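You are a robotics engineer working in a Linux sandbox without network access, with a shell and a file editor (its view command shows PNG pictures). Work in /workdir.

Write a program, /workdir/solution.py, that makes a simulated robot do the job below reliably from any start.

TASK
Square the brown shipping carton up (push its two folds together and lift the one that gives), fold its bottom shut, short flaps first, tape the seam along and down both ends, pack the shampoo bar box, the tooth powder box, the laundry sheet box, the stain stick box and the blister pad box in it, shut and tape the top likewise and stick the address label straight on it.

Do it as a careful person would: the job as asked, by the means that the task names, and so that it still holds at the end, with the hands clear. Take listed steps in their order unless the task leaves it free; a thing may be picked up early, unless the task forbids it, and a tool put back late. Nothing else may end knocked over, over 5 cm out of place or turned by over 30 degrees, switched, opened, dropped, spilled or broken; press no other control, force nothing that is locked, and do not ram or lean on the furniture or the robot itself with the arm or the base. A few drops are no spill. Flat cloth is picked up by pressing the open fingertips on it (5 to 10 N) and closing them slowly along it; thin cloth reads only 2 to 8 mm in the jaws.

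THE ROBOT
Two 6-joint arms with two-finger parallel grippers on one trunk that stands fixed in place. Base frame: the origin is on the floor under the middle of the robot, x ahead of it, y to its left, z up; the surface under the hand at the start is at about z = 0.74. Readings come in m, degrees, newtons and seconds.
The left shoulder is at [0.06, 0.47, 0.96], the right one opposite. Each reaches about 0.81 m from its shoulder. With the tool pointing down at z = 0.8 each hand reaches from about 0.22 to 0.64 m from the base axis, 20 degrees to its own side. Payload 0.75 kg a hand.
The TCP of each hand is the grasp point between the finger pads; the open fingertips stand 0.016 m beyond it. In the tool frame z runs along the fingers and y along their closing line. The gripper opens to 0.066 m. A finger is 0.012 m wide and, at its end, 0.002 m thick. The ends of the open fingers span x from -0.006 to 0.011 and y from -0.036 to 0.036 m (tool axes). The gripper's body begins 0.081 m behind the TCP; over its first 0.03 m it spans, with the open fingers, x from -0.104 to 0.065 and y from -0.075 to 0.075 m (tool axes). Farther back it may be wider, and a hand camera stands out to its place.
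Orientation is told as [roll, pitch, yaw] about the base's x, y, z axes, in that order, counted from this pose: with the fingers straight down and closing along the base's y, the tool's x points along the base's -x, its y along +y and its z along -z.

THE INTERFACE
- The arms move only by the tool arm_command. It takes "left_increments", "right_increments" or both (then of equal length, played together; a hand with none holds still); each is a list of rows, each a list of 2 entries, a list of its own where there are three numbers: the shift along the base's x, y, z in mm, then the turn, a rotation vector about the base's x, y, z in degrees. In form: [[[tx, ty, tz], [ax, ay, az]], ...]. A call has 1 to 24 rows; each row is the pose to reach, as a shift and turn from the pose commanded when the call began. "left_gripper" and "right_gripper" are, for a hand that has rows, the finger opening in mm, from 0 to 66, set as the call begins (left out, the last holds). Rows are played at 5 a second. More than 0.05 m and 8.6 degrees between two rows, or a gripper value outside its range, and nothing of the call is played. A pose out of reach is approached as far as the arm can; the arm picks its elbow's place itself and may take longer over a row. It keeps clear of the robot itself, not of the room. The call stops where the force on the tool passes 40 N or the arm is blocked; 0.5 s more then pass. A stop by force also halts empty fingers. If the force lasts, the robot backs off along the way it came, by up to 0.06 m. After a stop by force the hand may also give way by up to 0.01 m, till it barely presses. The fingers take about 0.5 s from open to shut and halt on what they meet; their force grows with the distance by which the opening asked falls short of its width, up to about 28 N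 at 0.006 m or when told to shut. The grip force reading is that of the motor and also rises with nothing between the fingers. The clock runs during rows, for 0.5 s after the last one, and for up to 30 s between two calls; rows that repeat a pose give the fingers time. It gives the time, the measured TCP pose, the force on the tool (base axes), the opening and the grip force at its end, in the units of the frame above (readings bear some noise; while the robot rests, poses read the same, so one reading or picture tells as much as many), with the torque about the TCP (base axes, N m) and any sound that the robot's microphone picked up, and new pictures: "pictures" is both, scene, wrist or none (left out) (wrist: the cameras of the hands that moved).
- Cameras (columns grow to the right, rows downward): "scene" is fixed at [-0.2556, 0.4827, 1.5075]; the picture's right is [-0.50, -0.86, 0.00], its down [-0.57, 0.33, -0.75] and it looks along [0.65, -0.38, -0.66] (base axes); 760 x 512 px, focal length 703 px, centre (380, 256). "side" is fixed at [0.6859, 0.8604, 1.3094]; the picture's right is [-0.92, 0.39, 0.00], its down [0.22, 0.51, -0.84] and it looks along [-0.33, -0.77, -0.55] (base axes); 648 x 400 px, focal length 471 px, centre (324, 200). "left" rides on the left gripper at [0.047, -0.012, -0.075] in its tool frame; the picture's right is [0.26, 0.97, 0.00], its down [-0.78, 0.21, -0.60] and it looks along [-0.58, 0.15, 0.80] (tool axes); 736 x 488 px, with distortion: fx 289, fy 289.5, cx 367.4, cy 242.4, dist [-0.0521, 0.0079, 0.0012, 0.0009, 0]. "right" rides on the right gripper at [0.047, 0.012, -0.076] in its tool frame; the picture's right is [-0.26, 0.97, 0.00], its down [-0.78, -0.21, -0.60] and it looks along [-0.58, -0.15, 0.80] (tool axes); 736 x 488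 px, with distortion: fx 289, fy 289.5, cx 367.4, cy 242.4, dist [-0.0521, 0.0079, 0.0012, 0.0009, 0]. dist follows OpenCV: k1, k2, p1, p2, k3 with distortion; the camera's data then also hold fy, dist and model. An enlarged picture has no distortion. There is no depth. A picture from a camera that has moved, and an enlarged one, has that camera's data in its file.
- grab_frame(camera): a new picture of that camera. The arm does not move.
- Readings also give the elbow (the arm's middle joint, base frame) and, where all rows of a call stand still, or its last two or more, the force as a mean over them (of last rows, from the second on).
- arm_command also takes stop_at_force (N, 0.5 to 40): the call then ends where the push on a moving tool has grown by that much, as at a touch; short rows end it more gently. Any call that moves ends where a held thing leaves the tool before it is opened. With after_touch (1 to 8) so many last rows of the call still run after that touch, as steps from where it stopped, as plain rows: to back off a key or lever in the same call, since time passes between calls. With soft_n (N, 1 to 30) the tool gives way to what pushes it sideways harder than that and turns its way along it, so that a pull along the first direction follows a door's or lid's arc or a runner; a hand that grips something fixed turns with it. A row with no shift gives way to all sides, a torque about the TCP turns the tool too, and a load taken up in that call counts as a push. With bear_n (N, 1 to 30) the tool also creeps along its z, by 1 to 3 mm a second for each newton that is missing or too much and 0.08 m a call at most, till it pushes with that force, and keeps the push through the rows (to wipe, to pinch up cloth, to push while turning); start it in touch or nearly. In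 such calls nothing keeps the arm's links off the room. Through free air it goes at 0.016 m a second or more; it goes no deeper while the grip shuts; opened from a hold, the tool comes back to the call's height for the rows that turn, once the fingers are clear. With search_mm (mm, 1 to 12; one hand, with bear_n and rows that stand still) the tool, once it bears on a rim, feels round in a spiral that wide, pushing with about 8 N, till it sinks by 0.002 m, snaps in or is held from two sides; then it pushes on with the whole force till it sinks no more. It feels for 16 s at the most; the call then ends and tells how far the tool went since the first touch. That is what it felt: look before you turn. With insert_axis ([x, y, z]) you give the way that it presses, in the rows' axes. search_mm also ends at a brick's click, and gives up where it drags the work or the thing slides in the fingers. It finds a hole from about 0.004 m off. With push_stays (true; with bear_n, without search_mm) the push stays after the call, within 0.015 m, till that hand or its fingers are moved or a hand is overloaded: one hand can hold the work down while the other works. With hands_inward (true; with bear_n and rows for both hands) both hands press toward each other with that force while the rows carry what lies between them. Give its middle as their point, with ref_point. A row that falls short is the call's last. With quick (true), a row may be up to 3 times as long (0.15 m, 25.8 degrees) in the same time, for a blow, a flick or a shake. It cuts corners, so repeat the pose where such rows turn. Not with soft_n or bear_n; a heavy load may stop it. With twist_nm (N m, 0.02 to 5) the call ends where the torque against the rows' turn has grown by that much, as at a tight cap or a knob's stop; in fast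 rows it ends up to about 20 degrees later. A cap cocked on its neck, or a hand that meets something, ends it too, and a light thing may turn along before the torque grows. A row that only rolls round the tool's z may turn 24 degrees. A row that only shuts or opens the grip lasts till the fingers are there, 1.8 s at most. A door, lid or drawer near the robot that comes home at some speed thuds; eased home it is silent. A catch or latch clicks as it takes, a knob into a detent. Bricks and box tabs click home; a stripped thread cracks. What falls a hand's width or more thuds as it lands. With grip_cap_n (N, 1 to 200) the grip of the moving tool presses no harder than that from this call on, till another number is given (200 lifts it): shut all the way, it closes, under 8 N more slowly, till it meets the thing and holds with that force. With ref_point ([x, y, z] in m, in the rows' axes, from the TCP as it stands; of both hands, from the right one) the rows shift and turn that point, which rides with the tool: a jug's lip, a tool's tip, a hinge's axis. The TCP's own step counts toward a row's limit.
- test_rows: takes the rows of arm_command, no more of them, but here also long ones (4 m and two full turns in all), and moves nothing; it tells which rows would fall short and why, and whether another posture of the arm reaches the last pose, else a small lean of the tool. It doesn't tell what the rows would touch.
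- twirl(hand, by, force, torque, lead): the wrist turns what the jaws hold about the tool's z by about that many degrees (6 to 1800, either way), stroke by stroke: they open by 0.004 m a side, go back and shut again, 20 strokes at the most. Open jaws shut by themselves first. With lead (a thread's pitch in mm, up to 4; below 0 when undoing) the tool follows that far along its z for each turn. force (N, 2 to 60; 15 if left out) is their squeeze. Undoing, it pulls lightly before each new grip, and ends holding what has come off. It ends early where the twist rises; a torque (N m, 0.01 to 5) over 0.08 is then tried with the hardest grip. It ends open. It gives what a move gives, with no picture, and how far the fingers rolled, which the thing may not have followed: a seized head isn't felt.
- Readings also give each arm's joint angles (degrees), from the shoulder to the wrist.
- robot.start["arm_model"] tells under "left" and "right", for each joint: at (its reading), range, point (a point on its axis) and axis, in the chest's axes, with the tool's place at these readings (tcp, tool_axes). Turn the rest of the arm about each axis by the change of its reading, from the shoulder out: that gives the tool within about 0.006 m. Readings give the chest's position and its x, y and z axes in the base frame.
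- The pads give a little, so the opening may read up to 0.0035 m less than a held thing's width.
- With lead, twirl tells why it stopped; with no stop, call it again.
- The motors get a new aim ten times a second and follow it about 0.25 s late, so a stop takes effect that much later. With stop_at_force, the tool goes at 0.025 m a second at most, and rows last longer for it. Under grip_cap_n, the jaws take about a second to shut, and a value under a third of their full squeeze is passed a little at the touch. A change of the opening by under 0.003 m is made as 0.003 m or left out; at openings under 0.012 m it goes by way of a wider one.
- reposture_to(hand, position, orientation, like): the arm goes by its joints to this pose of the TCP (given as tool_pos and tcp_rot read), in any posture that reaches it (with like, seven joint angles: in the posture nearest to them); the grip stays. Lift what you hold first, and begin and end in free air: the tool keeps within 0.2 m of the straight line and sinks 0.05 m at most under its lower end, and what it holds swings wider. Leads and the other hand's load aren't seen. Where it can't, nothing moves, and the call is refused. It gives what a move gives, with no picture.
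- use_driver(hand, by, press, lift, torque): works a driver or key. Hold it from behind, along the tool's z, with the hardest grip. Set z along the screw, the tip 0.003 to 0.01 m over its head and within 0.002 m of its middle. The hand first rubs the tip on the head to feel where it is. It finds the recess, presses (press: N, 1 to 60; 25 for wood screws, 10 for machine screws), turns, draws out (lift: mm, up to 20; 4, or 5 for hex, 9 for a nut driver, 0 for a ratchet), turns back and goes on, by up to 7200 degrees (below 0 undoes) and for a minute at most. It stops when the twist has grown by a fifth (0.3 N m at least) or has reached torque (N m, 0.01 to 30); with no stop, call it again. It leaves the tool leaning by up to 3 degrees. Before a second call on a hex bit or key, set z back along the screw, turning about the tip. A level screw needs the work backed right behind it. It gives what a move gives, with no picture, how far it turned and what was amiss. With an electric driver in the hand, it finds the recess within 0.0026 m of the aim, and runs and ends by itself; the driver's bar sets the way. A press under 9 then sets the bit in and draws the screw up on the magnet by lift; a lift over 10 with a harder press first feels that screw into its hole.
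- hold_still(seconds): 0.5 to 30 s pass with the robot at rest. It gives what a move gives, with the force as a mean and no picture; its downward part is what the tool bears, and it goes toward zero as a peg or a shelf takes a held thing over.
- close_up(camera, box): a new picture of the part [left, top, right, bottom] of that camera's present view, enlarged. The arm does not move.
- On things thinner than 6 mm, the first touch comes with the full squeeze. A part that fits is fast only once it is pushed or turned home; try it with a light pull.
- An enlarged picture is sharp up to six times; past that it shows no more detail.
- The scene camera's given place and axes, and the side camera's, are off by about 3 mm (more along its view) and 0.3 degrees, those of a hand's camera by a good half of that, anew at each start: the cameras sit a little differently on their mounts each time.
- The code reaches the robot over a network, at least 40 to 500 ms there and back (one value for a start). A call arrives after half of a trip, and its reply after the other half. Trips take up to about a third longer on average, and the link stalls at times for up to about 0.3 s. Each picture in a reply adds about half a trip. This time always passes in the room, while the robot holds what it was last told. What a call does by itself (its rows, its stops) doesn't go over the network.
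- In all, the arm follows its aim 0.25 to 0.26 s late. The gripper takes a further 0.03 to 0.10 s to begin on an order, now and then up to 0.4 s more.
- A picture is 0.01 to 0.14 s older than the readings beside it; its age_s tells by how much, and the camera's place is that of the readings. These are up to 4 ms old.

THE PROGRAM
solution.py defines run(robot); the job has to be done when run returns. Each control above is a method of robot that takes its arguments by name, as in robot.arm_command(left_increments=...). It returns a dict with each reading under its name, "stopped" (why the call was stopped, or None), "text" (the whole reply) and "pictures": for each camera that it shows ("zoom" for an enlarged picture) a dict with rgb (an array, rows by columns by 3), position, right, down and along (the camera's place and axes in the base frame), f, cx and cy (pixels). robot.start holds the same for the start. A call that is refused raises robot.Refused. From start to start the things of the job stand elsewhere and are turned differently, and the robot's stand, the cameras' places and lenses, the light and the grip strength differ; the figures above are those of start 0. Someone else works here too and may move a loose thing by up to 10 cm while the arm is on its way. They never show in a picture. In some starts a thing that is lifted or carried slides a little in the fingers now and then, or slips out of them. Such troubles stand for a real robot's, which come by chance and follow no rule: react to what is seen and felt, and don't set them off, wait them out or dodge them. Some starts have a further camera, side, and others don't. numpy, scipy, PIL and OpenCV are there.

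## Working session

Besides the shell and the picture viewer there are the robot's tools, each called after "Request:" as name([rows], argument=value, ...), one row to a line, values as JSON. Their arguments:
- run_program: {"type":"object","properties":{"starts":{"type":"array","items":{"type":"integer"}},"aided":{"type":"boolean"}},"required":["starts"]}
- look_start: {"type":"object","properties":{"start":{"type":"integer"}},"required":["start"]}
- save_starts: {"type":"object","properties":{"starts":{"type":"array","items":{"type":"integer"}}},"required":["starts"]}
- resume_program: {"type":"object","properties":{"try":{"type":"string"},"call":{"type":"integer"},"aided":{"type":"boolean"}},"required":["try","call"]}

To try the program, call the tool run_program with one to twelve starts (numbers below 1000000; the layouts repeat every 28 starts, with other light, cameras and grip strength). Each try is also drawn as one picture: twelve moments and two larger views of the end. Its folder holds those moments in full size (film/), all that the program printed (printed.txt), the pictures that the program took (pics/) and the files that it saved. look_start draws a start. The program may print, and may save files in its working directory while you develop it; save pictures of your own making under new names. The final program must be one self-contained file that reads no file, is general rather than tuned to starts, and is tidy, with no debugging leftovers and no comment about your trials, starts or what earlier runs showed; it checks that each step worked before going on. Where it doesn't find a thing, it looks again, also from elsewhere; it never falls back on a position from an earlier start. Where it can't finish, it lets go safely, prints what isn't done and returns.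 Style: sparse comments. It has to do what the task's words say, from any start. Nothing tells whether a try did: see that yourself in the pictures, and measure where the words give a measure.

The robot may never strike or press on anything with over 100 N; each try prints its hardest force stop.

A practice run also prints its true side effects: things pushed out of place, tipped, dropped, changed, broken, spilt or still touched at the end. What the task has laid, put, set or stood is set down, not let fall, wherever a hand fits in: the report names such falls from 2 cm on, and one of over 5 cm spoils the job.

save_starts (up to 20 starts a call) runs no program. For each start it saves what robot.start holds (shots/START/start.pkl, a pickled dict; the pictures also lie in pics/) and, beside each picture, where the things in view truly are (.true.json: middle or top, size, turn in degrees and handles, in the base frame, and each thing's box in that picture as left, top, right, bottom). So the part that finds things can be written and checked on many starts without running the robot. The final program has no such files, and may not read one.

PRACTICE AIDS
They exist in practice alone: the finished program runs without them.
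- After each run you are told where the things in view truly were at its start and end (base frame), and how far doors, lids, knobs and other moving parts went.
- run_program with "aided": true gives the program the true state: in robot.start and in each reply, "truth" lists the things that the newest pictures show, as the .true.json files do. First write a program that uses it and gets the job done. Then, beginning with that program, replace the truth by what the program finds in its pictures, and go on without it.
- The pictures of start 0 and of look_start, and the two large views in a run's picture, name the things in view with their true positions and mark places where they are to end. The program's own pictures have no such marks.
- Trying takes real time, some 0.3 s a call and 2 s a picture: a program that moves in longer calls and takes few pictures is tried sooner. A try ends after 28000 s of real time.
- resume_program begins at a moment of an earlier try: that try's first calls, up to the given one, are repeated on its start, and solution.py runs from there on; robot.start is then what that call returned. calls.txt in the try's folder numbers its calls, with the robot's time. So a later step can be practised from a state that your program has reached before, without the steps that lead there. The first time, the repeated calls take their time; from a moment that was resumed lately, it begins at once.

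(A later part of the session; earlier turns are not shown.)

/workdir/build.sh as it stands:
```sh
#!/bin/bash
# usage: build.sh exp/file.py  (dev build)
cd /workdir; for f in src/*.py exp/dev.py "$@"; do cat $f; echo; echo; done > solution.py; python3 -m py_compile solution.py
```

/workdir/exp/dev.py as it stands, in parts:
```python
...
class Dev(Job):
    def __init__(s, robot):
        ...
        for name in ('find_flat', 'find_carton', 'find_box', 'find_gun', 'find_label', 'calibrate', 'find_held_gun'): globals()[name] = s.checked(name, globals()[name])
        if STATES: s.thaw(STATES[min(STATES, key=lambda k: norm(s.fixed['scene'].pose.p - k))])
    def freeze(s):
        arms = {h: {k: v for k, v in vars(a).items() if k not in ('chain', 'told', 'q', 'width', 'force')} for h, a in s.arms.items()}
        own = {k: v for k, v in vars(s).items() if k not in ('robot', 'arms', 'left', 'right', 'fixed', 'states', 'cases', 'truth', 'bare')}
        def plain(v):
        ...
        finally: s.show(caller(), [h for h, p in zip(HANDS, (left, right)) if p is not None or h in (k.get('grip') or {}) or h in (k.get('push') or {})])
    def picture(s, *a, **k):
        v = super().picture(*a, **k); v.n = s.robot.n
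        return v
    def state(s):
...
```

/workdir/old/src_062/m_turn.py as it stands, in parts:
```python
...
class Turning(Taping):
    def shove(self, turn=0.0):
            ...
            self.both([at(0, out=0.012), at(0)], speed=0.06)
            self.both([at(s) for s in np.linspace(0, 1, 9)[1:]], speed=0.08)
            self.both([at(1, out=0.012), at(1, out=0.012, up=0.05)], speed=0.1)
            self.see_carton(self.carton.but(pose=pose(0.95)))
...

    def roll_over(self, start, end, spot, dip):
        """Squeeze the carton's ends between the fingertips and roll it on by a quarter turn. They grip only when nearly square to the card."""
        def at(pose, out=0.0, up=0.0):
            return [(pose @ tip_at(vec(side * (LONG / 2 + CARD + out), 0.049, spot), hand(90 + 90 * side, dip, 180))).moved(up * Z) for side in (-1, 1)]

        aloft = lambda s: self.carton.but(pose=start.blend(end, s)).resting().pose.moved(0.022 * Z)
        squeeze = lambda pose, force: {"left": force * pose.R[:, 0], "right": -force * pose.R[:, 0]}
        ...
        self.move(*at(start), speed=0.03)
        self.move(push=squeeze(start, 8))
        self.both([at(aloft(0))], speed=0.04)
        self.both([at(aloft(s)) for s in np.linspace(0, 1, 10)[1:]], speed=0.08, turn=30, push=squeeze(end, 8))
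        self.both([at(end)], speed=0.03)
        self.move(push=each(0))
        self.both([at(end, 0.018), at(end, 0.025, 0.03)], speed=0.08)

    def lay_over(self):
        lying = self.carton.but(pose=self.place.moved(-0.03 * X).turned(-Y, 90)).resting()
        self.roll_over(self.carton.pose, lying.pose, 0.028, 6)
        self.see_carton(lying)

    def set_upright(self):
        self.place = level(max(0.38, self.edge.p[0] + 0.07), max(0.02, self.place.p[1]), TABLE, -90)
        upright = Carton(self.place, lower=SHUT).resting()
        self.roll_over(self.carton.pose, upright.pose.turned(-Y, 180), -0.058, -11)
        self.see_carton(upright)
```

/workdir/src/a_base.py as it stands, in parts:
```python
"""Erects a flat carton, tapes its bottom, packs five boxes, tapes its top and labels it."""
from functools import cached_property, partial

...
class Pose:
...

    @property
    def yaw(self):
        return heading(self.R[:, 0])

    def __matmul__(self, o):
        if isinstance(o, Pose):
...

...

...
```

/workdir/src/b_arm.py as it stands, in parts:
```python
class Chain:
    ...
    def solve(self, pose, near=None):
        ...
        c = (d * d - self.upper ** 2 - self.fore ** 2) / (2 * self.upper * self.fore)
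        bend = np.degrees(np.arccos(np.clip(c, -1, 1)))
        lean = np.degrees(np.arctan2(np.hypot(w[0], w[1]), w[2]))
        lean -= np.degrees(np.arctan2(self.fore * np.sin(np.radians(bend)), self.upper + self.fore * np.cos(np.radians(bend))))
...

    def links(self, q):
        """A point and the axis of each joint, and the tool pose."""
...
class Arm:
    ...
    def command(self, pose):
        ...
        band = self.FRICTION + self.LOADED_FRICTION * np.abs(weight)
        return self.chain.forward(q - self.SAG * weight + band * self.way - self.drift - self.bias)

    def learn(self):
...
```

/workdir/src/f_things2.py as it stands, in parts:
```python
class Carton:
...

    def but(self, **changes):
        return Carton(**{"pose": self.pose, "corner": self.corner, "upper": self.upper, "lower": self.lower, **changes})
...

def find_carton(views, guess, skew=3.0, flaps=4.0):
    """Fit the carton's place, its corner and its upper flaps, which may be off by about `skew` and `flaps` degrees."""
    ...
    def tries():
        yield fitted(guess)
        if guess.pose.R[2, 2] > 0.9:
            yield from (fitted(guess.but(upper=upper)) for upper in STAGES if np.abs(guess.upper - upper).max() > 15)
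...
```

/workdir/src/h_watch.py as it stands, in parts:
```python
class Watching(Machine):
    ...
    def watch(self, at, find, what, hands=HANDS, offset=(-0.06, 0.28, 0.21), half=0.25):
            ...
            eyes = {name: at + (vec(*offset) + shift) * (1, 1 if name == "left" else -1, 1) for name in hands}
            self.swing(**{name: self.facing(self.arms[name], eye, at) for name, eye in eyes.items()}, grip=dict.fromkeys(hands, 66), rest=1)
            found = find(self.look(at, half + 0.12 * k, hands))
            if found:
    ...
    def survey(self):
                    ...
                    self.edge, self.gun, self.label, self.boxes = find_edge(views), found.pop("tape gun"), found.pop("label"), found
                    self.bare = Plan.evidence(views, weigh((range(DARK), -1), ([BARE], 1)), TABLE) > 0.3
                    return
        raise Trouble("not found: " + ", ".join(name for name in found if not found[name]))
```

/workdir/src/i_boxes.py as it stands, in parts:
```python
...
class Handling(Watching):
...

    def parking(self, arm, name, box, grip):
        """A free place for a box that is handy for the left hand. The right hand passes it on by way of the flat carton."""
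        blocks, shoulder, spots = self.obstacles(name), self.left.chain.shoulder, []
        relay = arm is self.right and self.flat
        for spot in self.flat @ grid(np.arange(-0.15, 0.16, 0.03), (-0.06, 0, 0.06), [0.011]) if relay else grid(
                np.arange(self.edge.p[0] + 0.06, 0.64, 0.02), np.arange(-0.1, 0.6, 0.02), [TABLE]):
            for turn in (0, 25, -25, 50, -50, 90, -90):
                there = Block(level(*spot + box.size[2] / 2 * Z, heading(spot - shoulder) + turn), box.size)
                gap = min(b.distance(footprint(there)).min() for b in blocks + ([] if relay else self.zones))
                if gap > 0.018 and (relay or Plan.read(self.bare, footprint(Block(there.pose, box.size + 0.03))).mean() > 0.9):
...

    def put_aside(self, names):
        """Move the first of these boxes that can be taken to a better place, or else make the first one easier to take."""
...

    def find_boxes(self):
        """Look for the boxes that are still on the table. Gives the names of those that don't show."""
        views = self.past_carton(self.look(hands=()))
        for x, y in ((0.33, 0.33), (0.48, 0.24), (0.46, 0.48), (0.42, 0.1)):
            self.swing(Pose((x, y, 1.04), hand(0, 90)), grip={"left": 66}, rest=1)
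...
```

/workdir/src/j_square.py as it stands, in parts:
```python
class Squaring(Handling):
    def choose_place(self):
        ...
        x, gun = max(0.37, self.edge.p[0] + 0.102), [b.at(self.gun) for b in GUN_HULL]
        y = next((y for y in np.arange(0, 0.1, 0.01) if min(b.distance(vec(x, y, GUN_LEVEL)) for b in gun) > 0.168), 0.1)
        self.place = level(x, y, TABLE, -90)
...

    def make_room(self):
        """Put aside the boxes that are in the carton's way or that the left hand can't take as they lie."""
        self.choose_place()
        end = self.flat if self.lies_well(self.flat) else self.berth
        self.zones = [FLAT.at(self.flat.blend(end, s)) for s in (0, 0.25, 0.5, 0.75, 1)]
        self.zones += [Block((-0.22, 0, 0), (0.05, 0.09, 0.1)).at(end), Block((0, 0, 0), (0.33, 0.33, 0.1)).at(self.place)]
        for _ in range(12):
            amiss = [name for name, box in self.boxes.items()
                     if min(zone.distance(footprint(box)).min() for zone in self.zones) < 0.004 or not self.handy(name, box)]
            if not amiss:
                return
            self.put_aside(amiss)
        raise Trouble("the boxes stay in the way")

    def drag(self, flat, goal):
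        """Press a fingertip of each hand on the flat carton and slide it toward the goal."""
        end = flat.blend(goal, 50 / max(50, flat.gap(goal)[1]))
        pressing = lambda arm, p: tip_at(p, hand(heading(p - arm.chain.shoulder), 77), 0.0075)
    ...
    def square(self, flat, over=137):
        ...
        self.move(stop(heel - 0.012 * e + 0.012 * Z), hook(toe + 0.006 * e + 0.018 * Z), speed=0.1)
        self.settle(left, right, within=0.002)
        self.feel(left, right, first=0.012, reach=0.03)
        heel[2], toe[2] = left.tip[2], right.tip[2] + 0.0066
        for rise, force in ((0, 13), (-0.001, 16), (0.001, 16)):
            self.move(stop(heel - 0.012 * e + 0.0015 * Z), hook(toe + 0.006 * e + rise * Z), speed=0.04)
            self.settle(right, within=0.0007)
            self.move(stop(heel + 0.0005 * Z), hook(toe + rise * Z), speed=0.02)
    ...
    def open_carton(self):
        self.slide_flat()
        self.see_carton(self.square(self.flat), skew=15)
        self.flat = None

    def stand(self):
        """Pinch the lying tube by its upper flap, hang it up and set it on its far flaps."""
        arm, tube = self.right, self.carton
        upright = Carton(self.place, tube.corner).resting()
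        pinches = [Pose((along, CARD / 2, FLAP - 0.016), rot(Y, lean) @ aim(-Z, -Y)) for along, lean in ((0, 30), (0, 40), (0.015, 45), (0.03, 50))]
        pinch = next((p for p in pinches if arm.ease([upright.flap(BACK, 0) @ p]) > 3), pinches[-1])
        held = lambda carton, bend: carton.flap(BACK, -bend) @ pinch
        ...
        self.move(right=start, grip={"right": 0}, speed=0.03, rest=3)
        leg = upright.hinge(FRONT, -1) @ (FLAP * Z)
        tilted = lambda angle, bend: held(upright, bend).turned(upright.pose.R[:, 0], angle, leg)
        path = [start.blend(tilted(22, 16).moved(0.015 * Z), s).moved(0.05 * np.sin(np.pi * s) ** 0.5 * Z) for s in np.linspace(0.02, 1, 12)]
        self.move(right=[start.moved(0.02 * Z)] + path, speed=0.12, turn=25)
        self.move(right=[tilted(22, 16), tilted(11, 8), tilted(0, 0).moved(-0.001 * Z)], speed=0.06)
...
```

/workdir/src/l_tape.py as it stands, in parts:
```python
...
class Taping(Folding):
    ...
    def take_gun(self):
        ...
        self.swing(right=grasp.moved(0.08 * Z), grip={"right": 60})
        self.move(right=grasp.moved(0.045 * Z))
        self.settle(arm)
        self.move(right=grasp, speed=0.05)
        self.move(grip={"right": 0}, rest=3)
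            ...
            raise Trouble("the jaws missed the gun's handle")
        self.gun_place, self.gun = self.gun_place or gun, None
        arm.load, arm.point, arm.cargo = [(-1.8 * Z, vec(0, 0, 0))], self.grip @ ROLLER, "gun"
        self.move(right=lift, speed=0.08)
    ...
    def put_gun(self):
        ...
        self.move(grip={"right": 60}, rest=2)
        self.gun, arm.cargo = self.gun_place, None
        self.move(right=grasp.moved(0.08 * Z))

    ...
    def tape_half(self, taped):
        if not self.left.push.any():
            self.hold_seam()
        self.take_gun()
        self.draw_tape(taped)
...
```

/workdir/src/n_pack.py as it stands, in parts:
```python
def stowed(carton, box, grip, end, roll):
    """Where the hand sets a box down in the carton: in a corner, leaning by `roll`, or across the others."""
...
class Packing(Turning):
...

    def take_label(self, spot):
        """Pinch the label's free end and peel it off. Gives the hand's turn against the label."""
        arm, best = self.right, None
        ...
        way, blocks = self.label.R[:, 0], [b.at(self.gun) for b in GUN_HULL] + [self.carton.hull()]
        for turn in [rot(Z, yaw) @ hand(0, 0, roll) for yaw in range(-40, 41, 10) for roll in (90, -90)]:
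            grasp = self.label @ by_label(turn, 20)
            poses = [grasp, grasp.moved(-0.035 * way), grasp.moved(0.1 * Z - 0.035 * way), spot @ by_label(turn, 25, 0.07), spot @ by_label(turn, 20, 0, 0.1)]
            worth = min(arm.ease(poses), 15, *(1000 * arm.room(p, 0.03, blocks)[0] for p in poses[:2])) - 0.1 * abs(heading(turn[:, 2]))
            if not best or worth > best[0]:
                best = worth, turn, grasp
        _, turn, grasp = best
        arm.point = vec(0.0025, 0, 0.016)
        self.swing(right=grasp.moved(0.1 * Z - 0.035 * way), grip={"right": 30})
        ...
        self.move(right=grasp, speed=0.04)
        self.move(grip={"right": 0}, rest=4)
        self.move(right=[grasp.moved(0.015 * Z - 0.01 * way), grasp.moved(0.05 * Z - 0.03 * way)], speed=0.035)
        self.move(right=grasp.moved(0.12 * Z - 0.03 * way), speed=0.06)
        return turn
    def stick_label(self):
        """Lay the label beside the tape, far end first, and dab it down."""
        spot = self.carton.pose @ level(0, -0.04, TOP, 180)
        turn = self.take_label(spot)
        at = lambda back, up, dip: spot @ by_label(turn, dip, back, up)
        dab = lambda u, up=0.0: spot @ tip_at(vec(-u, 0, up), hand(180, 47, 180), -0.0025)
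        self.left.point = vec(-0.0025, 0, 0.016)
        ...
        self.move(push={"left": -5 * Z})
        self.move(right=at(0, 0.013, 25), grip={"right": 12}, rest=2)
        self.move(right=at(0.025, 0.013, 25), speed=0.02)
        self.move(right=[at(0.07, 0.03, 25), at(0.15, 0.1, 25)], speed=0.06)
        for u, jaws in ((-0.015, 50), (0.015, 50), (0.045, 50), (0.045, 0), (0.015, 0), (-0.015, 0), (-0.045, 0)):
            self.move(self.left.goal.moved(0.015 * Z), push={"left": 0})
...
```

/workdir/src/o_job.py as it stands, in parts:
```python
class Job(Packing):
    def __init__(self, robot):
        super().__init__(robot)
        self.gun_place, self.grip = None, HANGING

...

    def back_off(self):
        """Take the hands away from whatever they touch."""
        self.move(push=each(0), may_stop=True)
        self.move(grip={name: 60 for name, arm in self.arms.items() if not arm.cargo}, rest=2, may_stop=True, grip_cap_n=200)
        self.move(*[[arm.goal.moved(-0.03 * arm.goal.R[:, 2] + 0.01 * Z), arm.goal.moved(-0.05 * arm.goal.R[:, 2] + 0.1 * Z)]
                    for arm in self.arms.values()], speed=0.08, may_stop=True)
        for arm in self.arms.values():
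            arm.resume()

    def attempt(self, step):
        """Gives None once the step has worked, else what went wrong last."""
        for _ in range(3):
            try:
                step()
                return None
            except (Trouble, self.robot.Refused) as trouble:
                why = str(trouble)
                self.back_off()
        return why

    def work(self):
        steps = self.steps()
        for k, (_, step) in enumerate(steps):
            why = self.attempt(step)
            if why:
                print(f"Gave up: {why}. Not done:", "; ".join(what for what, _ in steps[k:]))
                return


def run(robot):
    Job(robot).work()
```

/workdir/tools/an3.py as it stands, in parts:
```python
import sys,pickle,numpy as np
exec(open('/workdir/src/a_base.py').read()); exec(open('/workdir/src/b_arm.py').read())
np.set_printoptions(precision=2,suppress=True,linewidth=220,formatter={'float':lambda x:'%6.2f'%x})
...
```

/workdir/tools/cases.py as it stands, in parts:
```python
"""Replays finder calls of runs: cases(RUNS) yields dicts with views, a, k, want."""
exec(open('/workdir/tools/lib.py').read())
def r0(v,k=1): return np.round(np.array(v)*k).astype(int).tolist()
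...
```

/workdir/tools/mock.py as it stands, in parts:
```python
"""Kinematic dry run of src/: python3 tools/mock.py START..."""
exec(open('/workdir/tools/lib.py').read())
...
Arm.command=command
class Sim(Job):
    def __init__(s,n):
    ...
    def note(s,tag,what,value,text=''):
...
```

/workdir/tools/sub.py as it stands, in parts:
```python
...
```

```bash
cd /workdir; python - <<'E'
import sys; sys.path.insert(0,'/workdir/tools')
from sub import *
sub('src/f_things2.py',
'''def find_carton(views, guess, skew=3.0, flaps=4.0):''','''def find_carton(views, guess, skew=3.0, flaps=4.0, others=()):''',
'''        yield fitted(guess)
        if guess''','''        yield from map(fitted, (guess, *others))
        if guess''')
between('src/j_square.py','    def make_room','    def drag','''    def make_room(self):
        """Put aside the boxes that are in the carton's way or that the left hand can't take as they lie."""
        self.choose_place()
        end = self.flat if self.lies_well(self.flat) else self.berth
        again, self.zones = bool(self.zones), [FLAT.at(self.flat.blend(end, s)) for s in (0, 0.25, 0.5, 0.75, 1)]
        self.zones += [Block((-0.22, 0, 0), (0.05, 0.09, 0.1)).at(end), Block((0, 0, 0), (0.33, 0.33, 0.1)).at(self.place)]
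        for k in range(12):
            if k or again:
                self.find_boxes()
            amiss = [name for name, box in self.boxes.items()
                     if min(zone.distance(footprint(box)).min() for zone in self.zones) < 0.004 or not self.handy(name, box)]
            if not amiss:
                return
            self.put_aside(amiss)
        raise Trouble("the boxes stay in the way")

''')
sub('src/j_square.py',
'''        self.settle(left, right, within=0.002)
        self.feel(left, right, first=0.012, reach=0.03)
''','''        self.settle(left, right, within=0.002)
        seen = find_flat(self.look(flat.p, 0.3))
        if seen and norm(seen.p - flat.p) > 0.015:
            raise Trouble("the flat carton has been moved")
        self.feel(left, right, first=0.012, reach=0.03)
''',
'''        self.slide_flat()
        self.see_carton(self.square(self.flat), skew=15)
        self.flat = None
''','''        if not self.carton:
            self.slide_flat()
            self.see_carton(self.square(self.flat), skew=15)
        self.flat = None
''',
'''        arm, tube = self.right, self.carton
        upright''','''        arm, tube = self.right, self.carton
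        if tube.standing:
            return
        upright''',
'''        leg = upright.hinge''','''        if arm.width > 0.012:
            raise Trouble("the jaws missed the flap")
        self.carton = upright
        leg = upright.hinge''')
sub('src/f_things2.py',
'''    def but(self''','''    @property
    def standing(self):
        return self.pose.R[2, 2] > 0.9

    def but(self''',
'''        if guess.pose.R[2, 2] > 0.9:''','''        if guess.standing:''')
# ---- tape
sub('src/l_tape.py',
'''        self.move(right=grasp.moved(0.045 * Z))
        self.settle(arm)
''','''        self.move(right=grasp.moved(0.045 * Z), rest=1)
        self.settle(arm)
        if share_of([self.picture("right")], GUN[0].at(gun), RED, PINK, ORANGE) < 0.4:
            raise Trouble("the tape gun has been moved")
''',
'''        self.gun_place, self.gun = self.gun_place or gun, None
''','''        if not self.gun_place or gun.gap(self.gun_place)[0] > 0.04 and not self.gun_fell:
            self.gun_place = gun
''',
'''        self.gun, arm.cargo = self.gun_place, None
''','''        self.gun, self.gun_fell, arm.cargo = self.gun_place, False, None
''',
'''        if not self.left.push.any():
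            self.hold_seam()
''','''        if self.carton.upper.min() < 75:
            self.shut_long()
        if not self.left.push.any():
            self.hold_seam()
''')
# ---- turning
sub('src/m_turn.py',
'''            self.both([at(s) for s in np.linspace(0, 1, 9)[1:]], speed=0.08)
''','''            self.carton = self.carton.but(pose=pose(0.5))
            self.both([at(s) for s in np.linspace(0, 1, 9)[1:]], speed=0.08)
''',
'''    def roll_over(self, start, end, spot, dip):
        """Squeeze the carton's ends between the fingertips and roll it on by a quarter turn. They grip only when nearly square to the card."""
''','''    def roll_over(self, end, result, spot, dip):
        """Squeeze the carton's ends between the fingertips and roll it on by a quarter turn. They grip only when nearly square to the card."""
        carton, start = self.carton, self.carton.pose

''',
'''lambda s: self.carton.but(pose=start.blend(end, s))''','''lambda s: carton.but(pose=start.blend(end, s))''',
'''        self.move(push=squeeze(start, 8))
''','''        self.move(push=squeeze(start, 8))
        self.carton = result
''',
'''0.025, 0.03)], speed=0.08)

    def lay_over''','''0.025, 0.03)], speed=0.08)
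        self.see_carton()

    def lay_over''')
between('src/m_turn.py','    def lay_over',None,'''    def lay_over(self):
        if self.carton.standing:
            lying = self.carton.but(pose=self.place.moved(-0.03 * X).turned(-Y, 90)).resting()
            self.roll_over(lying.pose, lying, 0.028, 6)

    def set_upright(self):
        if not self.carton.standing:
            self.place = level(max(0.38, self.edge.p[0] + 0.07), max(0.02, self.place.p[1]), TABLE, -90)
            upright = Carton(self.place, lower=SHUT).resting()
            self.roll_over(upright.pose.turned(-Y, 180), upright, -0.058, -11)
''')
between('src/n_pack.py','    def stow','    def take_label','''    def stow(self, box, grip, end, roll):
        arm = self.left

        def entry():
            inside, (way, side, _) = stowed(self.carton, box, grip, end, roll), self.carton.pose.R.T
            mouth = inside.moved((0.865 - inside.p[2]) * Z - 0.003 * np.sign(roll) * side)
            overs = [mouth.moved(0.115 * Z).turned(side, -lean).moved(-0.0012 * lean * way * (end > 0)) for lean in range(0, 25, 4)]
            return inside, mouth, next((p for p in overs if arm.chain.solve(p)[1] > 12), overs[-1])

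        self.move(arm.drawn_in(arm.goal.moved((0.97 - arm.goal.p[2]) * Z)))
        self.swing(entry()[2])
        self.settle(arm, within=0.002)
        self.glance()
        inside, mouth, over = entry()
        self.move([over, mouth], speed=0.1)
        self.move(inside.moved(0.04 * Z), speed=0.06)
        self.set_down(arm, inside, min(jaws_for(box), box.size[1] + 0.013))
        self.move([inside.moved(0.04 * Z), mouth, over], speed=0.12)

    def is_packed(self, name):
        """Whether the box shows inside the carton."""
        middle = self.carton.pose.p
        self.swing(self.facing(self.left, middle + (0, 0.02, 0.23), middle), grip={"left": 66}, rest=1)
        floor = self.carton.pose @ grid(np.arange(-0.115, 0.116, 0.003), np.arange(-0.08, 0.081, 0.003), [-0.01])
        return np.sum(self.picture("left").kinds_at(floor) == BOXES[name][0]) > 15

    def pack(self, name):
        self.zones = [Block((0, 0, 0), (0.33, 0.33, 0.1)).at(self.place)]
        for _ in range(5):
            if name in self.find_boxes():
                break
            way = self.handy(name, self.boxes[name])
            if way:
                self.pick(self.left, name, *way)
                self.stow(*way, *STOWAGE[name][2:])
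                break
            self.put_aside([name])
        if not self.is_packed(name):
            raise Trouble(f"the {name} box is not in the carton")
        del self.boxes[name]

''')
between('src/o_job.py','    def back_off','    def work','''    def back_off(self):
        """Take the hands away from whatever they touch."""
        for arm in self.arms.values():
            if arm.cargo not in (None, "label") and arm.width < 0.012:
                self.gun_fell |= arm.cargo == "gun"
                arm.empty()
        self.move(push=each(0), may_stop=True)
        self.move(grip={name: 50 for name, arm in self.arms.items() if not arm.cargo}, rest=2, may_stop=True)
        ways = []
        for arm in self.arms.values():
            back = arm.goal.moved(0.01 * Z - 0.03 * arm.goal.R[:, 2] * (back_is_low := arm.goal.p[2] < 1.02))
            ways.append([back, arm.drawn_in(back.moved(max(0, np.clip(back.p[2] + 0.1, 0.98, 1.1) - back.p[2]) * Z))])
        self.move(*ways, speed=0.08, may_stop=True)

    def unload(self):
        """Put back what the hands hold."""
        for arm in self.arms.values():
            if arm.cargo == "gun":
                self.put_gun()
            if arm.cargo in self.boxes:
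                self.put_down(arm, self.boxes[arm.cargo])
        self.move(grip={name: 60 for name, arm in self.arms.items() if not arm.cargo}, grip_cap_n=200)

    def recover(self, before):
        """Free the hands and see how things stand. The carton may still be as it was before the step."""
        self.back_off()
        self.unload()
        if self.carton:
            try:
                self.see_carton(skew=15 if self.flat else 5, flaps=15, others=[before] if before else [])
            except Trouble:
                self.carton = None if self.flat else self.carton
                raise

    def attempt(self, step):
        """Gives None once the step has worked, else what went wrong last."""
        before = self.carton
        for k in range(5):
            try:
                if k:
                    self.recover(before)
                step()
                return None
            except (Trouble, self.robot.Refused) as trouble:
                why = str(trouble)
        with suppress(Trouble, self.robot.Refused):
            self.back_off()
            self.unload()
        return why

''')
sub('src/o_job.py','''            back = arm.goal.moved(0.01 * Z - 0.03 * arm.goal.R[:, 2] * (back_is_low := arm.goal.p[2] < 1.02))
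            ways.append([back, arm.drawn_in(back.moved(max(0, np.clip(back.p[2] + 0.1, 0.98, 1.1) - back.p[2]) * Z))])
''','''            back = arm.goal.moved((0.01 * Z - 0.03 * arm.goal.R[:, 2]) * (arm.goal.p[2] < 1.02))
            rise = max(np.clip(back.p[2] + 0.1, 0.98, 1.1) - back.p[2], 0)
            ways.append([back, arm.drawn_in(back.moved(rise * Z))])
''','''self.gun_place, self.grip = None, HANGING''','''self.gun_place, self.gun_fell, self.grip = None, False, HANGING''',
'''        self.move(grip={name: 50 for name, arm in self.arms.items() if not arm.cargo}, rest=2, may_stop=True)
''','''        self.open_free_hands(50)
''','''        self.move(grip={name: 60 for name, arm in self.arms.items() if not arm.cargo}, grip_cap_n=200)
''','',
'''    def back_off(self):''','''    def open_free_hands(self, jaws):
        free = [name for name, arm in self.arms.items() if not arm.cargo]
        if free:
            self.move(grip=dict.fromkeys(free, jaws), rest=2, may_stop=True, grip_cap_n=200)

    def back_off(self):''')
sub('src/a_base.py','from functools','from contextlib import suppress\nfrom functools')
E
grep -n "self.gun\b" src/*.py | cut -c1-170
```

```text
src/h_watch.py:8:        self.flat = self.carton = self.gun = self.label = None
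src/h_watch.py:13:        if self.gun and "gun" not in skip:
src/h_watch.py:14:            blocks += [b.at(self.gun) for b in GUN_HULL]
src/h_watch.py:83:        self.gun = self.watch(self.gun.p, lambda views: find_gun(self.past_carton(views), self.gun), "the tape gun", ["right"], (-0.1, 0.02, 0.22), 0.2)
src/h_watch.py:117:                    self.edge, self.gun, self.label, self.boxes = find_edge(views), found.pop("tape gun"), found.pop("label"), found
src/j_square.py:4:        x, gun = max(0.37, self.edge.p[0] + 0.102), [b.at(self.gun) for b in GUN_HULL]
src/j_square.py:12:        clear = min(b.at(self.gun).distance(flat @ rim).min() for b in GUN_HULL) > 0.008
src/l_tape.py:55:        gun, (grasp, *lift, high) = self.gun, self.gun_lift(self.gun)
src/l_tape.py:98:        self.gun, self.gun_fell, arm.cargo = self.gun_place, False, None
src/n_pack.py:62:        way, blocks = self.label.R[:, 0], [b.at(self.gun) for b in GUN_HULL] + [self.carton.hull()]
```

```bash
cd /workdir; python - <<'E'
import sys; sys.path.insert(0,'/workdir/tools')
from sub import *
sub('src/j_square.py','''        if arm.width > 0.012:
            raise Trouble("the jaws missed the flap")
''','')
sub('src/h_watch.py','''grip=dict.fromkeys(hands, 66), rest=1)''','''
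                       grip={name: 66 for name in hands if not self.arms[name].cargo}, rest=1)''',
'''eyes.items()}, \n''','''eyes.items()},\n''')
sub('src/n_pack.py',
'''        """Pinch the label's free end and peel it off. Gives the hand's turn against the label."""''','''        """Pinch the label's free end and peel it off."""''',
'''        _, turn, grasp = best
''','''        _, self.label_turn, grasp = best
''',
'''        self.move(grip={"right": 0}, rest=4)
''','''        self.move(grip={"right": 0}, rest=4)
        arm.cargo = "label"
''',
'''speed=0.06)
        return turn
''','''speed=0.06)
''',
'''        turn = self.take_label(spot)
        at = lambda back, up, dip: spot @ by_label(turn, dip, back, up)
''','''        if not self.right.cargo:
            self.take_label(spot)
        at = lambda back, up, dip: spot @ by_label(self.label_turn, dip, back, up)
''',
'''        self.move(right=at(0, 0.013, 25), grip={"right": 12}, rest=2)
''','''        self.right.empty()
        self.move(right=at(0, 0.013, 25), grip={"right": 12}, rest=2)
''',
'''        self.move(right=[at(0.07, 0.03, 25), at(0.15, 0.1, 25)], speed=0.06)
''','''        self.move(right=[at(0.07, 0.03, 25), at(0.1, 0.12, 40)], speed=0.06)
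''',
'''        self.see_carton()
''','''        self.see_carton()
        if share_of(self.look(spot.p), LABEL.at(self.carton.pose @ LABEL_SPOT), WHITE, BARE) < 0.5:
            raise Trouble("the label is not on the carton")
''',
'''self.carton.pose @ level(0, -0.04, TOP, 180)''','''self.carton.pose @ LABEL_SPOT''',
'''def stowed(''','''LABEL_SPOT = level(0, -0.04, TOP, 180)


def stowed(''')
sub('src/o_job.py','''self.gun_place, self.gun_fell, self.grip = None, False, HANGING''','''self.gun_place, self.gun_fell, self.grip, self.label_turn = None, False, HANGING, None''')
# mock
sub('tools/mock.py',
'''things={'platform':[PLATFORM],**{k[:2]:[b] for k,b in s.boxes.items()}}''','''things={'platform':[PLATFORM],**{k[:2]:[b] for k,b in s.boxes.items() if k not in (s.left.cargo,s.right.cargo,s.stowing)}}''',
'''if s.gun and not tag''','''if s.gun and s.right.cargo!='gun' and not tag''',
'''s.said={}; s.low={}''','''s.said={}; s.low={}; s.stowing=None''',
'''('pick','nudge','put_aside','set_down')''','''('pick','pull_in','put_down','set_down')''',
'''('pick','put_','take','set_down','nudge')''','''('pick','put_','take','set_down','pull_in')''',
'''s.robot.n+=1; return None''','''s.robot.n+=1; return Blank()''',
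'''class Sim(Job):''','''class Blank:
    def __init__(s): s.hidden=[]
    def kinds_at(s,p): return np.full(len(p),-1)
class Sim(Job):
    def still_there(s,*a): pass
    def stow(s,*a): s.stowing=s.left.cargo; super().stow(*a)
    def is_packed(s,name): super().is_packed(name); return True''',
'''find_flat=lambda''','''share_of=lambda *a: 1
find_flat=lambda''')
between('tools/mock.py','    def nudge','    def pick','''    def pull_in(s,arm,name,far): s.events.append('pull:%s %d'%(name[:2],1000*far)); super().pull_in(arm,name,far)
''')
E
time tools/mockall.sh 420
```

```text
== 0 place [38, 2] berth [37, 0] l:sh l:to drag[-7, 0]/8 
== 2 place [38, 2] berth [37, 6] l:la l:st drag[2, 5]/0 
== 4 place [38, 2] berth [37, 0] l:sh l:bl drag[-8, 3]/0 
== 6 place [38, 2] berth [37, 0] l:sh l:la drag[-9, 7]/24 
== 8 place [38, 2] berth [37, 4] pull:st 72 l:st drag[-4, -3]/22 
== 10 place [38, 4] berth [37, 13] drag[-8, 1]/0 
    fold_short:5l limit 2
Gave up: the laundry sheet box can't be taken. Not done: make room; square the carton up; stand it on end; fold the bottom's short flaps; bend the bottom's long flaps in; shut the bottom; tape the bottom's first half; turn the carton; tape the bottom's second half; lay the carton over; set it upright; pack the shampoo bar box; pack the tooth powder box; pack the blister pad box; pack the stain stick box; pack the lau
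== 12 place [41, 0] berth [41, 0] l:sh l:bl pull:la 70 
== 14 place [38, 2] berth [37, 2] l:sh pull:la 80 l:la drag[0, 4]/3 
== 16 place [38, 2] berth [37, 8] l:sh drag[-4, -5]/-11 
== 18 place [38, 2] berth [37, 0] drag[-5, 7]/-25 
== 20 place [38, 2] berth [37, 4] l:sh pull:st 84 drag[-9, -3]/-10 
== 22 place [38, 2] berth [37, 0] l:la l:st drag[-4, 4]/-3 
== 24 place [38, 2] berth [37, 0] l:to pull:bl 90 r:bl l:bl drag[-3, 3]/0 
== 26 place [38, 2] berth [37, 10] l:la drag[-4, 4]/5 
    drag:16r gun -2; drag:19r gun -2;   
== 1 place [38, 2] berth [37, 0] l:sh l:bl drag[4, 9]/-5 
    take_label:14r gun 0; take_label:16r gun 0; take_label:17r gun 2; take_label:19r gun -1
== 3 place [38, 2] berth [37, 0] l:sh l:st pull:bl 94 l:bl drag[-8, 3]/0 
== 5 place [38, 2] berth [37, 0] l:to l:bl pull:st 103 l:st drag[1, 5]/2 
== 7 place [38, 2] berth [37, 0] drag[-4, -5]/-99 drag[-2, -3]/-49 
== 9 place [38, 2] berth [40, 2] l:bl drag[-4, 2]/3 
    shove:19r limit 2
== 11 place [38, 2] berth [41, 4] l:bl drag[-10, -2]/0 
    stick_label:16r limit 1
== 13 place [38, 2] berth [37, 0] l:sh l:to l:st r:bl l:bl drag[-7, 21]/-30 
    take_label:13r limit -1; take_label:14r limit -2; take_label:14r gun -25; take_label:16r limit -2; take_label:16r gun -25; take_label:17r limit -1; take_label:17r gun -22; take_label:19r limit -2; take_label:19r gun -18; take_label:20r limit -2
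== 15 place [38, 3] berth [37, 10] l:bl pull:st 79 l:st drag[-7, -4]/0 
== 17 place [38, 2] berth [37, 0] r:bl l:bl drag[8, 2]/0 
Gave up: the stain stick box can't be taken. Not done: make room; square the carton up; stand it on end; fold the bottom's short flaps; bend the bottom's long flaps in; shut the bottom; tape the bottom's first half; turn the carton; tape the bottom's second half; lay the carton over; set it upright; pack the shampoo bar box; pack the tooth powder box; pack the blister pad box; pack the stain stick box; pack the laund
== 19 place [46, 0] berth [46, 4] l:bl pull:la 55 l:la pull:st 120 
== 21 place [38, 3] berth [41, 11] pull:bl 78 
    stand:18r jump -42; pick:6l limit 2; stow:10l limit 1
== 23 place [38, 2] berth [37, 0] l:sh drag[-12, -6]/0 
== 25 place [38, 2] berth [37, 4] pull:st 108 l:st drag[-8, -2]/0 
== 27 place [38, 3] berth [37, 12] l:la drag[-2, 4]/22 
real	3m11.624s
user	6m17.072s
sys	0m0.446s
```

```bash
cd /workdir; cat > /tmp/d.py <<'E'
exec(open('/workdir/tools/mock.py').read().split("if __name__")[0])
for n in (12,19):
    job=Sim(n); job.events=[]; job.check=lambda *a:None; job.learn_arms(); job.survey()
    try: job.make_room()
    except Trouble as e: print(e)
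    print(n,job.events,'edge',job.edge.p[0],'flat',r0(job.flat.p,1000),job.flat.yaw)
    for k,b in job.boxes.items():
        d=(b.pose.p-job.left.chain.shoulder)[:2]; w=best_grip(job.left,b,job.obstacles(k),*ANY_GRIP)
        print('  ',k,r0(b.pose.p[:2],1000),'r%d sk%d'%(1000*norm(d),wrap(b.pose.yaw-heading(d),180)),'handy',bool(job.handy(k,b)),'grip',bool(w),'park',w and bool(job.parking(job.left,k,*w)),'zone %d'%(1000*min(z.distance(footprint(b)).min() for z in job.zones)))
E
python /tmp/d.py
```

```text
the laundry sheet box can't be taken
12 ['l:sh', 'l:bl', 'pull:la 70'] edge 0.30800000000000016 flat [460, 13, 740] -91.999999999908
   shampoo bar [488, 480] r428 sk-24 handy True grip True park True zone 88
   tooth powder [416, 400] r362 sk21 handy True grip True park True zone 126
   laundry sheet [641, 365] r590 sk-59 handy True grip True park False zone -37
   stain stick [655, 180] r661 sk74 handy False grip False park None zone 10
   blister pad [468, 320] r434 sk24 handy True grip True park True zone 47
the stain stick box can't be taken
19 ['l:bl', 'pull:la 55', 'l:la', 'pull:st 120'] edge 0.3600000000000002 flat [502, 110, 740] -86.99999999991299
   shampoo bar [444, 383] r393 sk-54 handy True grip True park False zone 28
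   tooth powder [460, 587] r416 sk-57 handy True grip True park False zone 116
   laundry sheet [560, 560] r508 sk49 handy True grip True park True zone 30
   stain stick [597, 226] r590 sk69 handy True grip True park False zone -1
   blister pad [480, 480] r420 sk-24 handy True grip True park True zone 73
```

```bash
cd /workdir; python - <<'E'
import sys; sys.path.insert(0,'/workdir/tools')
from sub import *
between('src/i_boxes.py','    def put_aside','    def find_boxes','''    def put_aside(self, names, lanes=()):
        """Move the first of these boxes that can be taken to a better place, or else make one easier to take. Gives whether it did."""
        for arm, name in [(arm, name) for arm in self.arms.values() for name in names]:
            way = best_grip(arm, self.boxes[name], self.obstacles(name), *ANY_GRIP)
            there = way and self.parking(arm, name, *way, [*self.zones, *lanes])
            if there:
                self.pick(arm, name, *way)
                self.put_down(arm, there)
                return True
        for name in names:
            box = self.boxes[name]
            arm = min(self.arms.values(), key=lambda arm: norm(box.pose.p - arm.chain.shoulder))
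            out = (box.pose.p - arm.chain.shoulder) * (1, 1, 0)
            far = max(norm(out) - 0.59, 0.04) * (norm(out) > 0.605)
            lane = Block(level(*box.pose.p - (far + 0.02) / 2 * unit(out), heading(out)), (far + 0.08, box.size[0] + 0.02, 0.1))
            others = [other for other in self.boxes if other != name and lane.distance(footprint(self.boxes[other])).min() < 0.03 * (not far)]
            if others and not lanes and self.put_aside(others, [lane]):
                return True
            if far:
                self.pull_in(arm, name, far)
                return True
        return False

''')
sub('src/i_boxes.py','def parking(self, arm, name, box, grip):','def parking(self, arm, name, box, grip, zones):',
'''        blocks, shoulder, spots = self.obstacles(name), self.left.chain.shoulder, []
        relay = arm is self.right and self.flat
''','''        blocks, shoulder, spots = self.obstacles(name), self.left.chain.shoulder, []
        relay = arm is self.right and self.flat
        taken = blocks if relay else blocks + [Block(zone.pose, zone.size - 0.01) for zone in zones]
''',
'''for b in blocks + ([] if relay else self.zones))''','''for b in taken)''',
'''0.64, 0.02), np.arange(-0.1, 0.6, 0.02)''','''0.67, 0.02), np.arange(-0.1, 0.68, 0.02)''',
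'''        views = self.past_carton(self.look(hands=()))
''','''        if self.right.goal.p[1] > -0.25:
            self.swing(right=Pose((0.35, -0.35, 1.03), hand(0, 90)))
        views = self.past_carton(self.look(hands=()))
''')
sub('src/j_square.py','''            if not amiss:
                return
            self.put_aside(amiss)
        raise Trouble("the boxes stay in the way")
''','''            if not self.put_aside(amiss):
                return
''')
sub('src/n_pack.py','''            self.put_aside([name])
''','''            if not self.put_aside([name]):
                raise Trouble(f"the {name} box can't be taken")
''')
sub('src/h_watch.py','''TABLE) > 0.3
''','''TABLE) > 0.3
                    for box in self.boxes.values():
                        self.bare |= box.distance(Plan.spots(TABLE)) < 0.02
''')
sub('tools/mock.py','''        for b in s.boxes.values(): s.bare&=b.distance(P)>0.01
''','')
E
python tools/mock.py 12 19 | cut -c1-400; cat > /tmp/d.py <<'E'
exec(open('/workdir/tools/mock.py').read().split("if __name__")[0])
for n in range(28):
    job=Sim(n); job.events=[]; job.check=lambda *a:None; job.learn_arms(); job.survey()
    L=job.label; g=L.inv()@job.gun
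    d=(L.p-job.right.chain.shoulder)[:2]
    print(n,'label',r0(L.p[:2],1000),'yaw %d r%d az%d'%(L.yaw,1000*norm(d),heading(d)),'gun in label frame',r0(g.p[:2],1000),'%d'%g.yaw)
E
python /tmp/d.py
```

```text
== 12 place [38, 2] berth [41, 0] l:sh l:bl pull:la 70 pull:st 71 l:st drag[-5, -1]/1 | calls 644 t 1035 cpu 19
    
== 19 place [43, 2] berth [46, 4] l:bl pull:la 55 pull:st 120 l:st drag[-4, -7]/-2 | calls 627 t 1033 cpu 15
    stand:18r straight -60; stand:19r straight -73; stand:20r straight -73; stand:21r straight -76; see_carton:2r straight -72; shut_long:5l limit -0; shut_long:6l limit -4; shut_long:7l limit -1; draw_tape:12rc limit 1; put_gun:5r limit 1; put_gun:8r limit 2
0 label [521, -453] yaw 11 r461 az2 gun in label frame [24, 148] -14
1 label [599, -459] yaw -30 r539 az1 gun in label frame [-241, -80] 50
2 label [475, -442] yaw -23 r415 az3 gun in label frame [-135, 135] 33
3 label [563, -480] yaw 0 r503 az-1 gun in label frame [-97, 157] 9
4 label [563, -480] yaw 0 r503 az-1 gun in label frame [-94, 135] 11
5 label [627, -489] yaw -11 r567 az-1 gun in label frame [-244, 111] 23
6 label [466, -582] yaw 27 r421 az-15 gun in label frame [119, 178] -30
7 label [439, -463] yaw -37 r379 az1 gun in label frame [-112, 126] 38
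8 label [471, -408] yaw -18 r415 az8 gun in label frame [-56, 156] 15
9 label [538, -456] yaw -6 r478 az1 gun in label frame [3, 203] 13
10 label [500, -353] yaw -31 r455 az14 gun in label frame [-111, 161] 48
11 label [613, -380] yaw 0 r560 az9 gun in label frame [-96, 139] 9
12 label [613, -430] yaw 0 r554 az4 gun in label frame [-90, 132] 10
13 label [679, -551] yaw 0 r624 az-7 gun in label frame [-219, 14] 10
14 label [499, -502] yaw -21 r440 az-4 gun in label frame [-185, 135] 40
15 label [682, -309] yaw 8 r642 az14 gun in label frame [-193, 153] 0
16 label [472, -349] yaw 10 r429 az16 gun in label frame [53, 134] -7
17 label [527, -458] yaw 20 r467 az1 gun in label frame [-91, 172] -15
18 label [552, -493] yaw 3 r492 az-2 gun in label frame [-23, 187] 5
19 label [536, -395] yaw 12 r482 az8 gun in label frame [163, 200] 0
20 label [391, -390] yaw -25 r340 az13 gun in label frame [67, 210] 19
21 label [635, -369] yaw 15 r583 az9 gun in label frame [-53, 218] -7
22 label [563, -480] yaw 0 r503 az-1 gun in label frame [-96, 131] 10
23 label [431, -468] yaw 7 r371 az0 gun in label frame [35, 181] -10
24 label [513, -480] yaw 0 r453 az-1 gun in label frame [-96, 139] 9
25 label [563, -380] yaw 0 r510 az10 gun in label frame [-93, 137] 8
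26 label [647, -303] yaw 14 r610 az15 gun in label frame [-227, 151] -4
27 label [453, -387] yaw 6 r401 az11 gun in label frame [67, 212] 15
```

```bash
cd /workdir; python - <<'E'
import sys; sys.path.insert(0,'/workdir/tools')
from sub import *
sub('src/n_pack.py',
'''        for turn in [rot(Z, yaw) @ hand(0, 0, roll) for yaw in range(-40, 41, 10) for roll in (90, -90)]:
            grasp = self.label @ by_label(turn, 20)
''','''        for yaw, roll, dip in grid(range(-40, 41, 10), (90, -90), (20, 28, 36, 44)):
            turn = rot(Z, yaw) @ hand(0, 0, roll)
            grasp = self.label @ by_label(turn, dip)
''','''- 0.1 * abs(heading(turn[:, 2]))''','''- 0.1 * abs(yaw) - 0.3 * dip''')
E
V=1 python tools/mock.py 19 21 13 1 26| grep -v '^  [a-z_]* [0-9]*s$' | cut -c1-900; cat > /tmp/d.py <<'E'
exec(open('/workdir/tools/mock.py').read().split("if __name__")[0])
class S(Sim):
    def check(s,arm,pose,before):
        tag,sw=caller()
        if tag.startswith('stand') and not sw: print(tag,r0(pose.p,1000),r0(arm.aim))
job=S(19); job.events=[]
for w,st in job.steps()[:5]: st()
E
python /tmp/d.py | awk 'NR%2==0'
```

```text
== 19 place [43, 2] berth [46, 4] l:bl pull:la 55 pull:st 120 l:st drag[-4, -7]/-2 | calls 627 t 1033 cpu 15
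    stand:18r straight -60 [37, 24, 67, -143, -60, 114]; stand:19r straight -73 [31, 49, 36, -140, -73, 116]; stand:20r straight -73 [31, 49, 36, -140, -73, 116]; stand:21r straight -76 [26, 41, 43, -139, -76, 113]; see_carton:2r straight -72 [26, 40, 44, -134, -72, 109]; shut_long:5l limit -0 [32, 56, 11, 38, 91, 123]; shut_long:6l limit -4 [32, 60, 11, 38, 88, 120]; shut_long:7l limit -1 [33, 61, 11, 38, 87, 120]; draw_tape:12rc limit 1 [20, 36, 23, 20, 105, 18]; put_gun:5r limit 1 [28, 53, 22, -5, 88, 15]; put_gun:8r limit 2 [28, 52, 25, -5, 86, 15]
== 21 place [38, 3] berth [41, 11] pull:bl 78 | calls 576 t 941 cpu 10
    stand:18r jump -42 [62, 10, 106, -82, 11, 25, 61, 10, 102, -40, 12, -14]; pick:6l limit 2 [21, 60, 26, -3, 94, -91]; stow:10l limit 1 [11, 50, 20, 3, 107, -138]
== 13 place [38, 2] berth [37, 0] l:sh l:to l:st r:bl l:bl drag[-7, 21]/-30 | calls 660 t 1082 cpu 24
    take_label:15r gun 3; take_label:17r gun 3
== 1 place [38, 2] berth [37, 0] l:sh l:bl drag[4, 9]/-5 | calls 607 t 981 cpu 17
    stick_label:16r limit 1 [34, 3, 117, 62, 46, 174]
== 26 place [38, 2] berth [37, 10] l:la drag[-4, 4]/5 | calls 594 t 972 cpu 13
    drag:16r gun -2; drag:19r gun -2; roll_over:11r gun 4; roll_over:13r gun 4; roll_over:14r gun 4
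stand:12 [295, -60, 997] [69, 3, 132, -142, 39, 77]
stand:12 [295, -60, 955] [69, 11, 134, -148, 46, 85]
stand:12 [296, -60, 913] [69, 19, 134, -152, 53, 90]
stand:12 [338, -60, 913] [62, 20, 131, -160, 50, 93]
stand:13 [345, -60, 918] [61, 20, 130, -161, 49, 94]
stand:13 [345, -60, 928] [61, 18, 130, -161, 47, 93]
stand:13 [345, -60, 929] [61, 18, 130, -161, 47, 93]
stand:13 [345, -60, 929] [61, 18, 130, -161, 47, 93]
stand:18 [354, -58, 964] [59, 11, 127, -160, 33, 93]
stand:18 [371, -55, 1000] [55, 6, 119, -161, 14, 98]
stand:18 [387, -52, 1027] [51, 5, 110, -142, -4, 84]
stand:18 [404, -49, 1048] [47, 7, 100, -150, -20, 98]
stand:18 [420, -46, 1064] [44, 10, 89, -149, -34, 104]
stand:18 [436, -43, 1073] [40, 16, 78, -147, -48, 109]
stand:18 [453, -40, 1064] [38, 23, 68, -144, -58, 113]
stand:19 [455, -40, 1049] [37, 24, 69, -142, -58, 112]
stand:19 [473, -40, 1038] [36, 28, 65, -141, -60, 112]
stand:19 [494, -40, 1029] [34, 33, 58, -141, -63, 113]
stand:19 [514, -40, 1018] [33, 38, 51, -140, -66, 113]
stand:19 [533, -40, 1005] [32, 44, 43, -140, -70, 115]
stand:19 [545, -40, 997] [31, 49, 35, -140, -73, 116]
stand:20 [545, -40, 997] [31, 49, 35, -140, -73, 116]
stand:21 [545, -61, 1014] [29, 45, 39, -140, -74, 115]
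stand:21 [545, -90, 1037] [26, 41, 42, -139, -76, 113]
```

```bash
cd /workdir; python - <<'E'
import sys; sys.path.insert(0,'/workdir/tools')
from sub import *
sub('src/b_arm.py','''        return self.chain.forward(q - self.SAG * weight + band * self.way - self.drift - self.bias)
''','''        return self.chain.forward(self.chain.within_reach(q - self.SAG * weight + band * self.way - self.drift - self.bias))
''','''    def links(self, q):''','''    def within_reach(self, q):
        low = self.range[:, 0] + 1
        low[2] = self.crank + 6
        return np.clip(q, low, self.range[:, 1] - 1)

    def links(self, q):''')
sub('src/j_square.py','''        path = [start.blend(tilted(22, 16).moved(0.015 * Z), s).moved(0.05 * np.sin(np.pi * s) ** 0.5 * Z) for s in np.linspace(0.02, 1, 12)]
''','''        arch = [(start.blend(tilted(22, 16).moved(0.015 * Z), s), np.sin(np.pi * s)) for s in np.linspace(0.02, 1, 16)]
        paths = [[pose.moved(0.05 * bulge ** 0.5 * Z).turned(Z, -twist * bulge) for pose, bulge in arch] for twist in (0, 7, 14, 21)]
        path = max(paths, key=lambda path: min(arm.ease(path), 10))
''',
'''for y in np.arange(0, 0.1, 0.01) if min''','''for y in np.arange(max(x - 0.41, 0) / 2, 0.1, 0.01) if min''')
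E
cat > /tmp/d.py <<'E'
exec(open('/workdir/tools/mock.py').read().split("if __name__")[0])
job=Sim(0); print(job.left.chain.crank, job.left.chain.upper, job.left.chain.fore)
E
python /tmp/d.py; V=1 python tools/mock.py 19 21 | grep -v '^  [a-z_]* [0-9]*s$' | cut -c1-900; grep -h "out of reach" -r runs/062_start3/calls.txt | head -3 | cut -c1-400
```

```text
11.221302502840139 0.3058031229402341 0.3000517455373323
== 19 place [43, 3] berth [46, 4] l:bl pull:la 55 pull:st 120 l:st drag[-4, -7]/-2 | calls 627 t 1030 cpu 14
    stand:12r limit 1 [56, 20, 134, -174, 52, 101]; stand:13r limit 1 [56, 19, 134, -174, 51, 101]; shut_long:5l limit -0 [30, 56, 11, 39, 93, 121]; shut_long:6l limit 0 [30, 54, 17, 39, 90, 119]; draw_tape:12rc limit 0 [21, 39, 16, 21, 108, 21]; put_gun:5r limit 1 [28, 53, 22, -5, 88, 15]; put_gun:8r limit 2 [28, 52, 25, -5, 86, 15]; shove:19r limit 1 [36, 55, 23, 7, 74, -103]
== 21 place [38, 3] berth [41, 11] pull:bl 78 | calls 576 t 941 cpu 9
    pick:6l limit 2 [21, 60, 26, -3, 94, -91]; stow:10l limit 1 [11, 50, 20, 3, 107, -138]
```

```bash
cd /workdir; python - <<'E'
import sys; sys.path.insert(0,'/workdir/tools')
from sub import *
between('src/b_arm.py','    def within_reach','    def links','')
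sub('src/b_arm.py','''        return self.chain.forward(self.chain.within_reach(q - self.SAG * weight + band * self.way - self.drift - self.bias))
''','''        low, high = self.chain.range.T
        return self.chain.forward(np.clip(q - self.SAG * weight + band * self.way - self.drift - self.bias, low + 1, high - 1))
''','''np.arccos(np.clip(c, -1, 1)))
        lean''','''np.arccos(np.clip(c, -1, 0.99)))
        lean''')
# dev logging
sub('exp/dev.py','''        if STATES: s.thaw(''','''        plain = share_of
        def logged(views, block, *colours):
            got = plain(views, block, *colours); who = sys._getframe(1).f_code.co_name
            if who in ('still_there', 'take_gun', 'stick_label'): log('  share', who, '%.2f' % got)
            return got
        globals()['share_of'] = logged
        if STATES: s.thaw(''',
'''    def picture(s, *a, **k):''','''    def is_packed(s, name):
        got = super().is_packed(name); v = s.last_view; t = s.truth.get(name + ' box'); C = s.carton.pose
        floor = C @ grid(np.arange(-0.115, 0.116, 0.003), np.arange(-0.08, 0.081, 0.003), [-0.01])
        p = t and C.inv() @ (np.array(t['centre']) + s.err); want = bool(t and abs(p[0]) < 0.12 and abs(p[1]) < 0.085)
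        log('  packed', name, got, np.bincount(v.kinds_at(floor), minlength=12).tolist(), t and (r0(p, 1000), t['yaw'], t.get('tilt')), 'BAD' * (got != want))
        return want if HELP and t else got
    def draw_tape(s, taped):
        before = s.rips; silent = super().draw_tape(taped); log('NOTE tape silent', silent, 'rips', s.rips - before)
        return silent
    def pull_in(s, arm, name, far):
        log('NOTE pull', name, arm.name, r0(s.boxes[name].pose.p, 1000), r0(far, 1000)); super().pull_in(arm, name, far)
    def recover(s, before):
        log('==== [%d] %d recover t=%.0f rt=%.0f' % (s.robot.n, s.k0, s.robot.last['t'], time.time() - T0)); s.look(hands=())
        try: super().recover(before)
        except (Trouble, s.robot.Refused) as e:
            log('!!!! [%d] recover: %s' % (s.robot.n, str(e)[:200])); raise
    def picture(s, *a, **k):''',
'''v.n = s.robot.n
''','''v.n = s.robot.n; s.last_view = v
''',"""'truth', 'bare')}""","""'truth', 'bare', 'last_view')}""")
E
./build.sh && python tools/mock.py 19 3 | cut -c1-400
```

```text
== 19 place [43, 3] berth [46, 4] l:bl pull:la 55 pull:st 120 l:st drag[-4, -7]/-2 | calls 627 t 1030 cpu 14
    stand:12r limit 1; stand:13r limit 1; shut_long:5l limit 1; shut_long:6l limit 1; draw_tape:12rc limit 0; put_gun:5r limit 1; put_gun:8r limit 2; shove:19r limit 1
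== 3 place [38, 2] berth [37, 0] l:sh l:st pull:bl 94 l:bl drag[-8, 3]/0 | calls 631 t 1022 cpu 18
    
```

```bash
cd /workdir; echo "UNTIL = 3" > exp/until.py; ./build.sh exp/until.py
```

```text
(no output)
```

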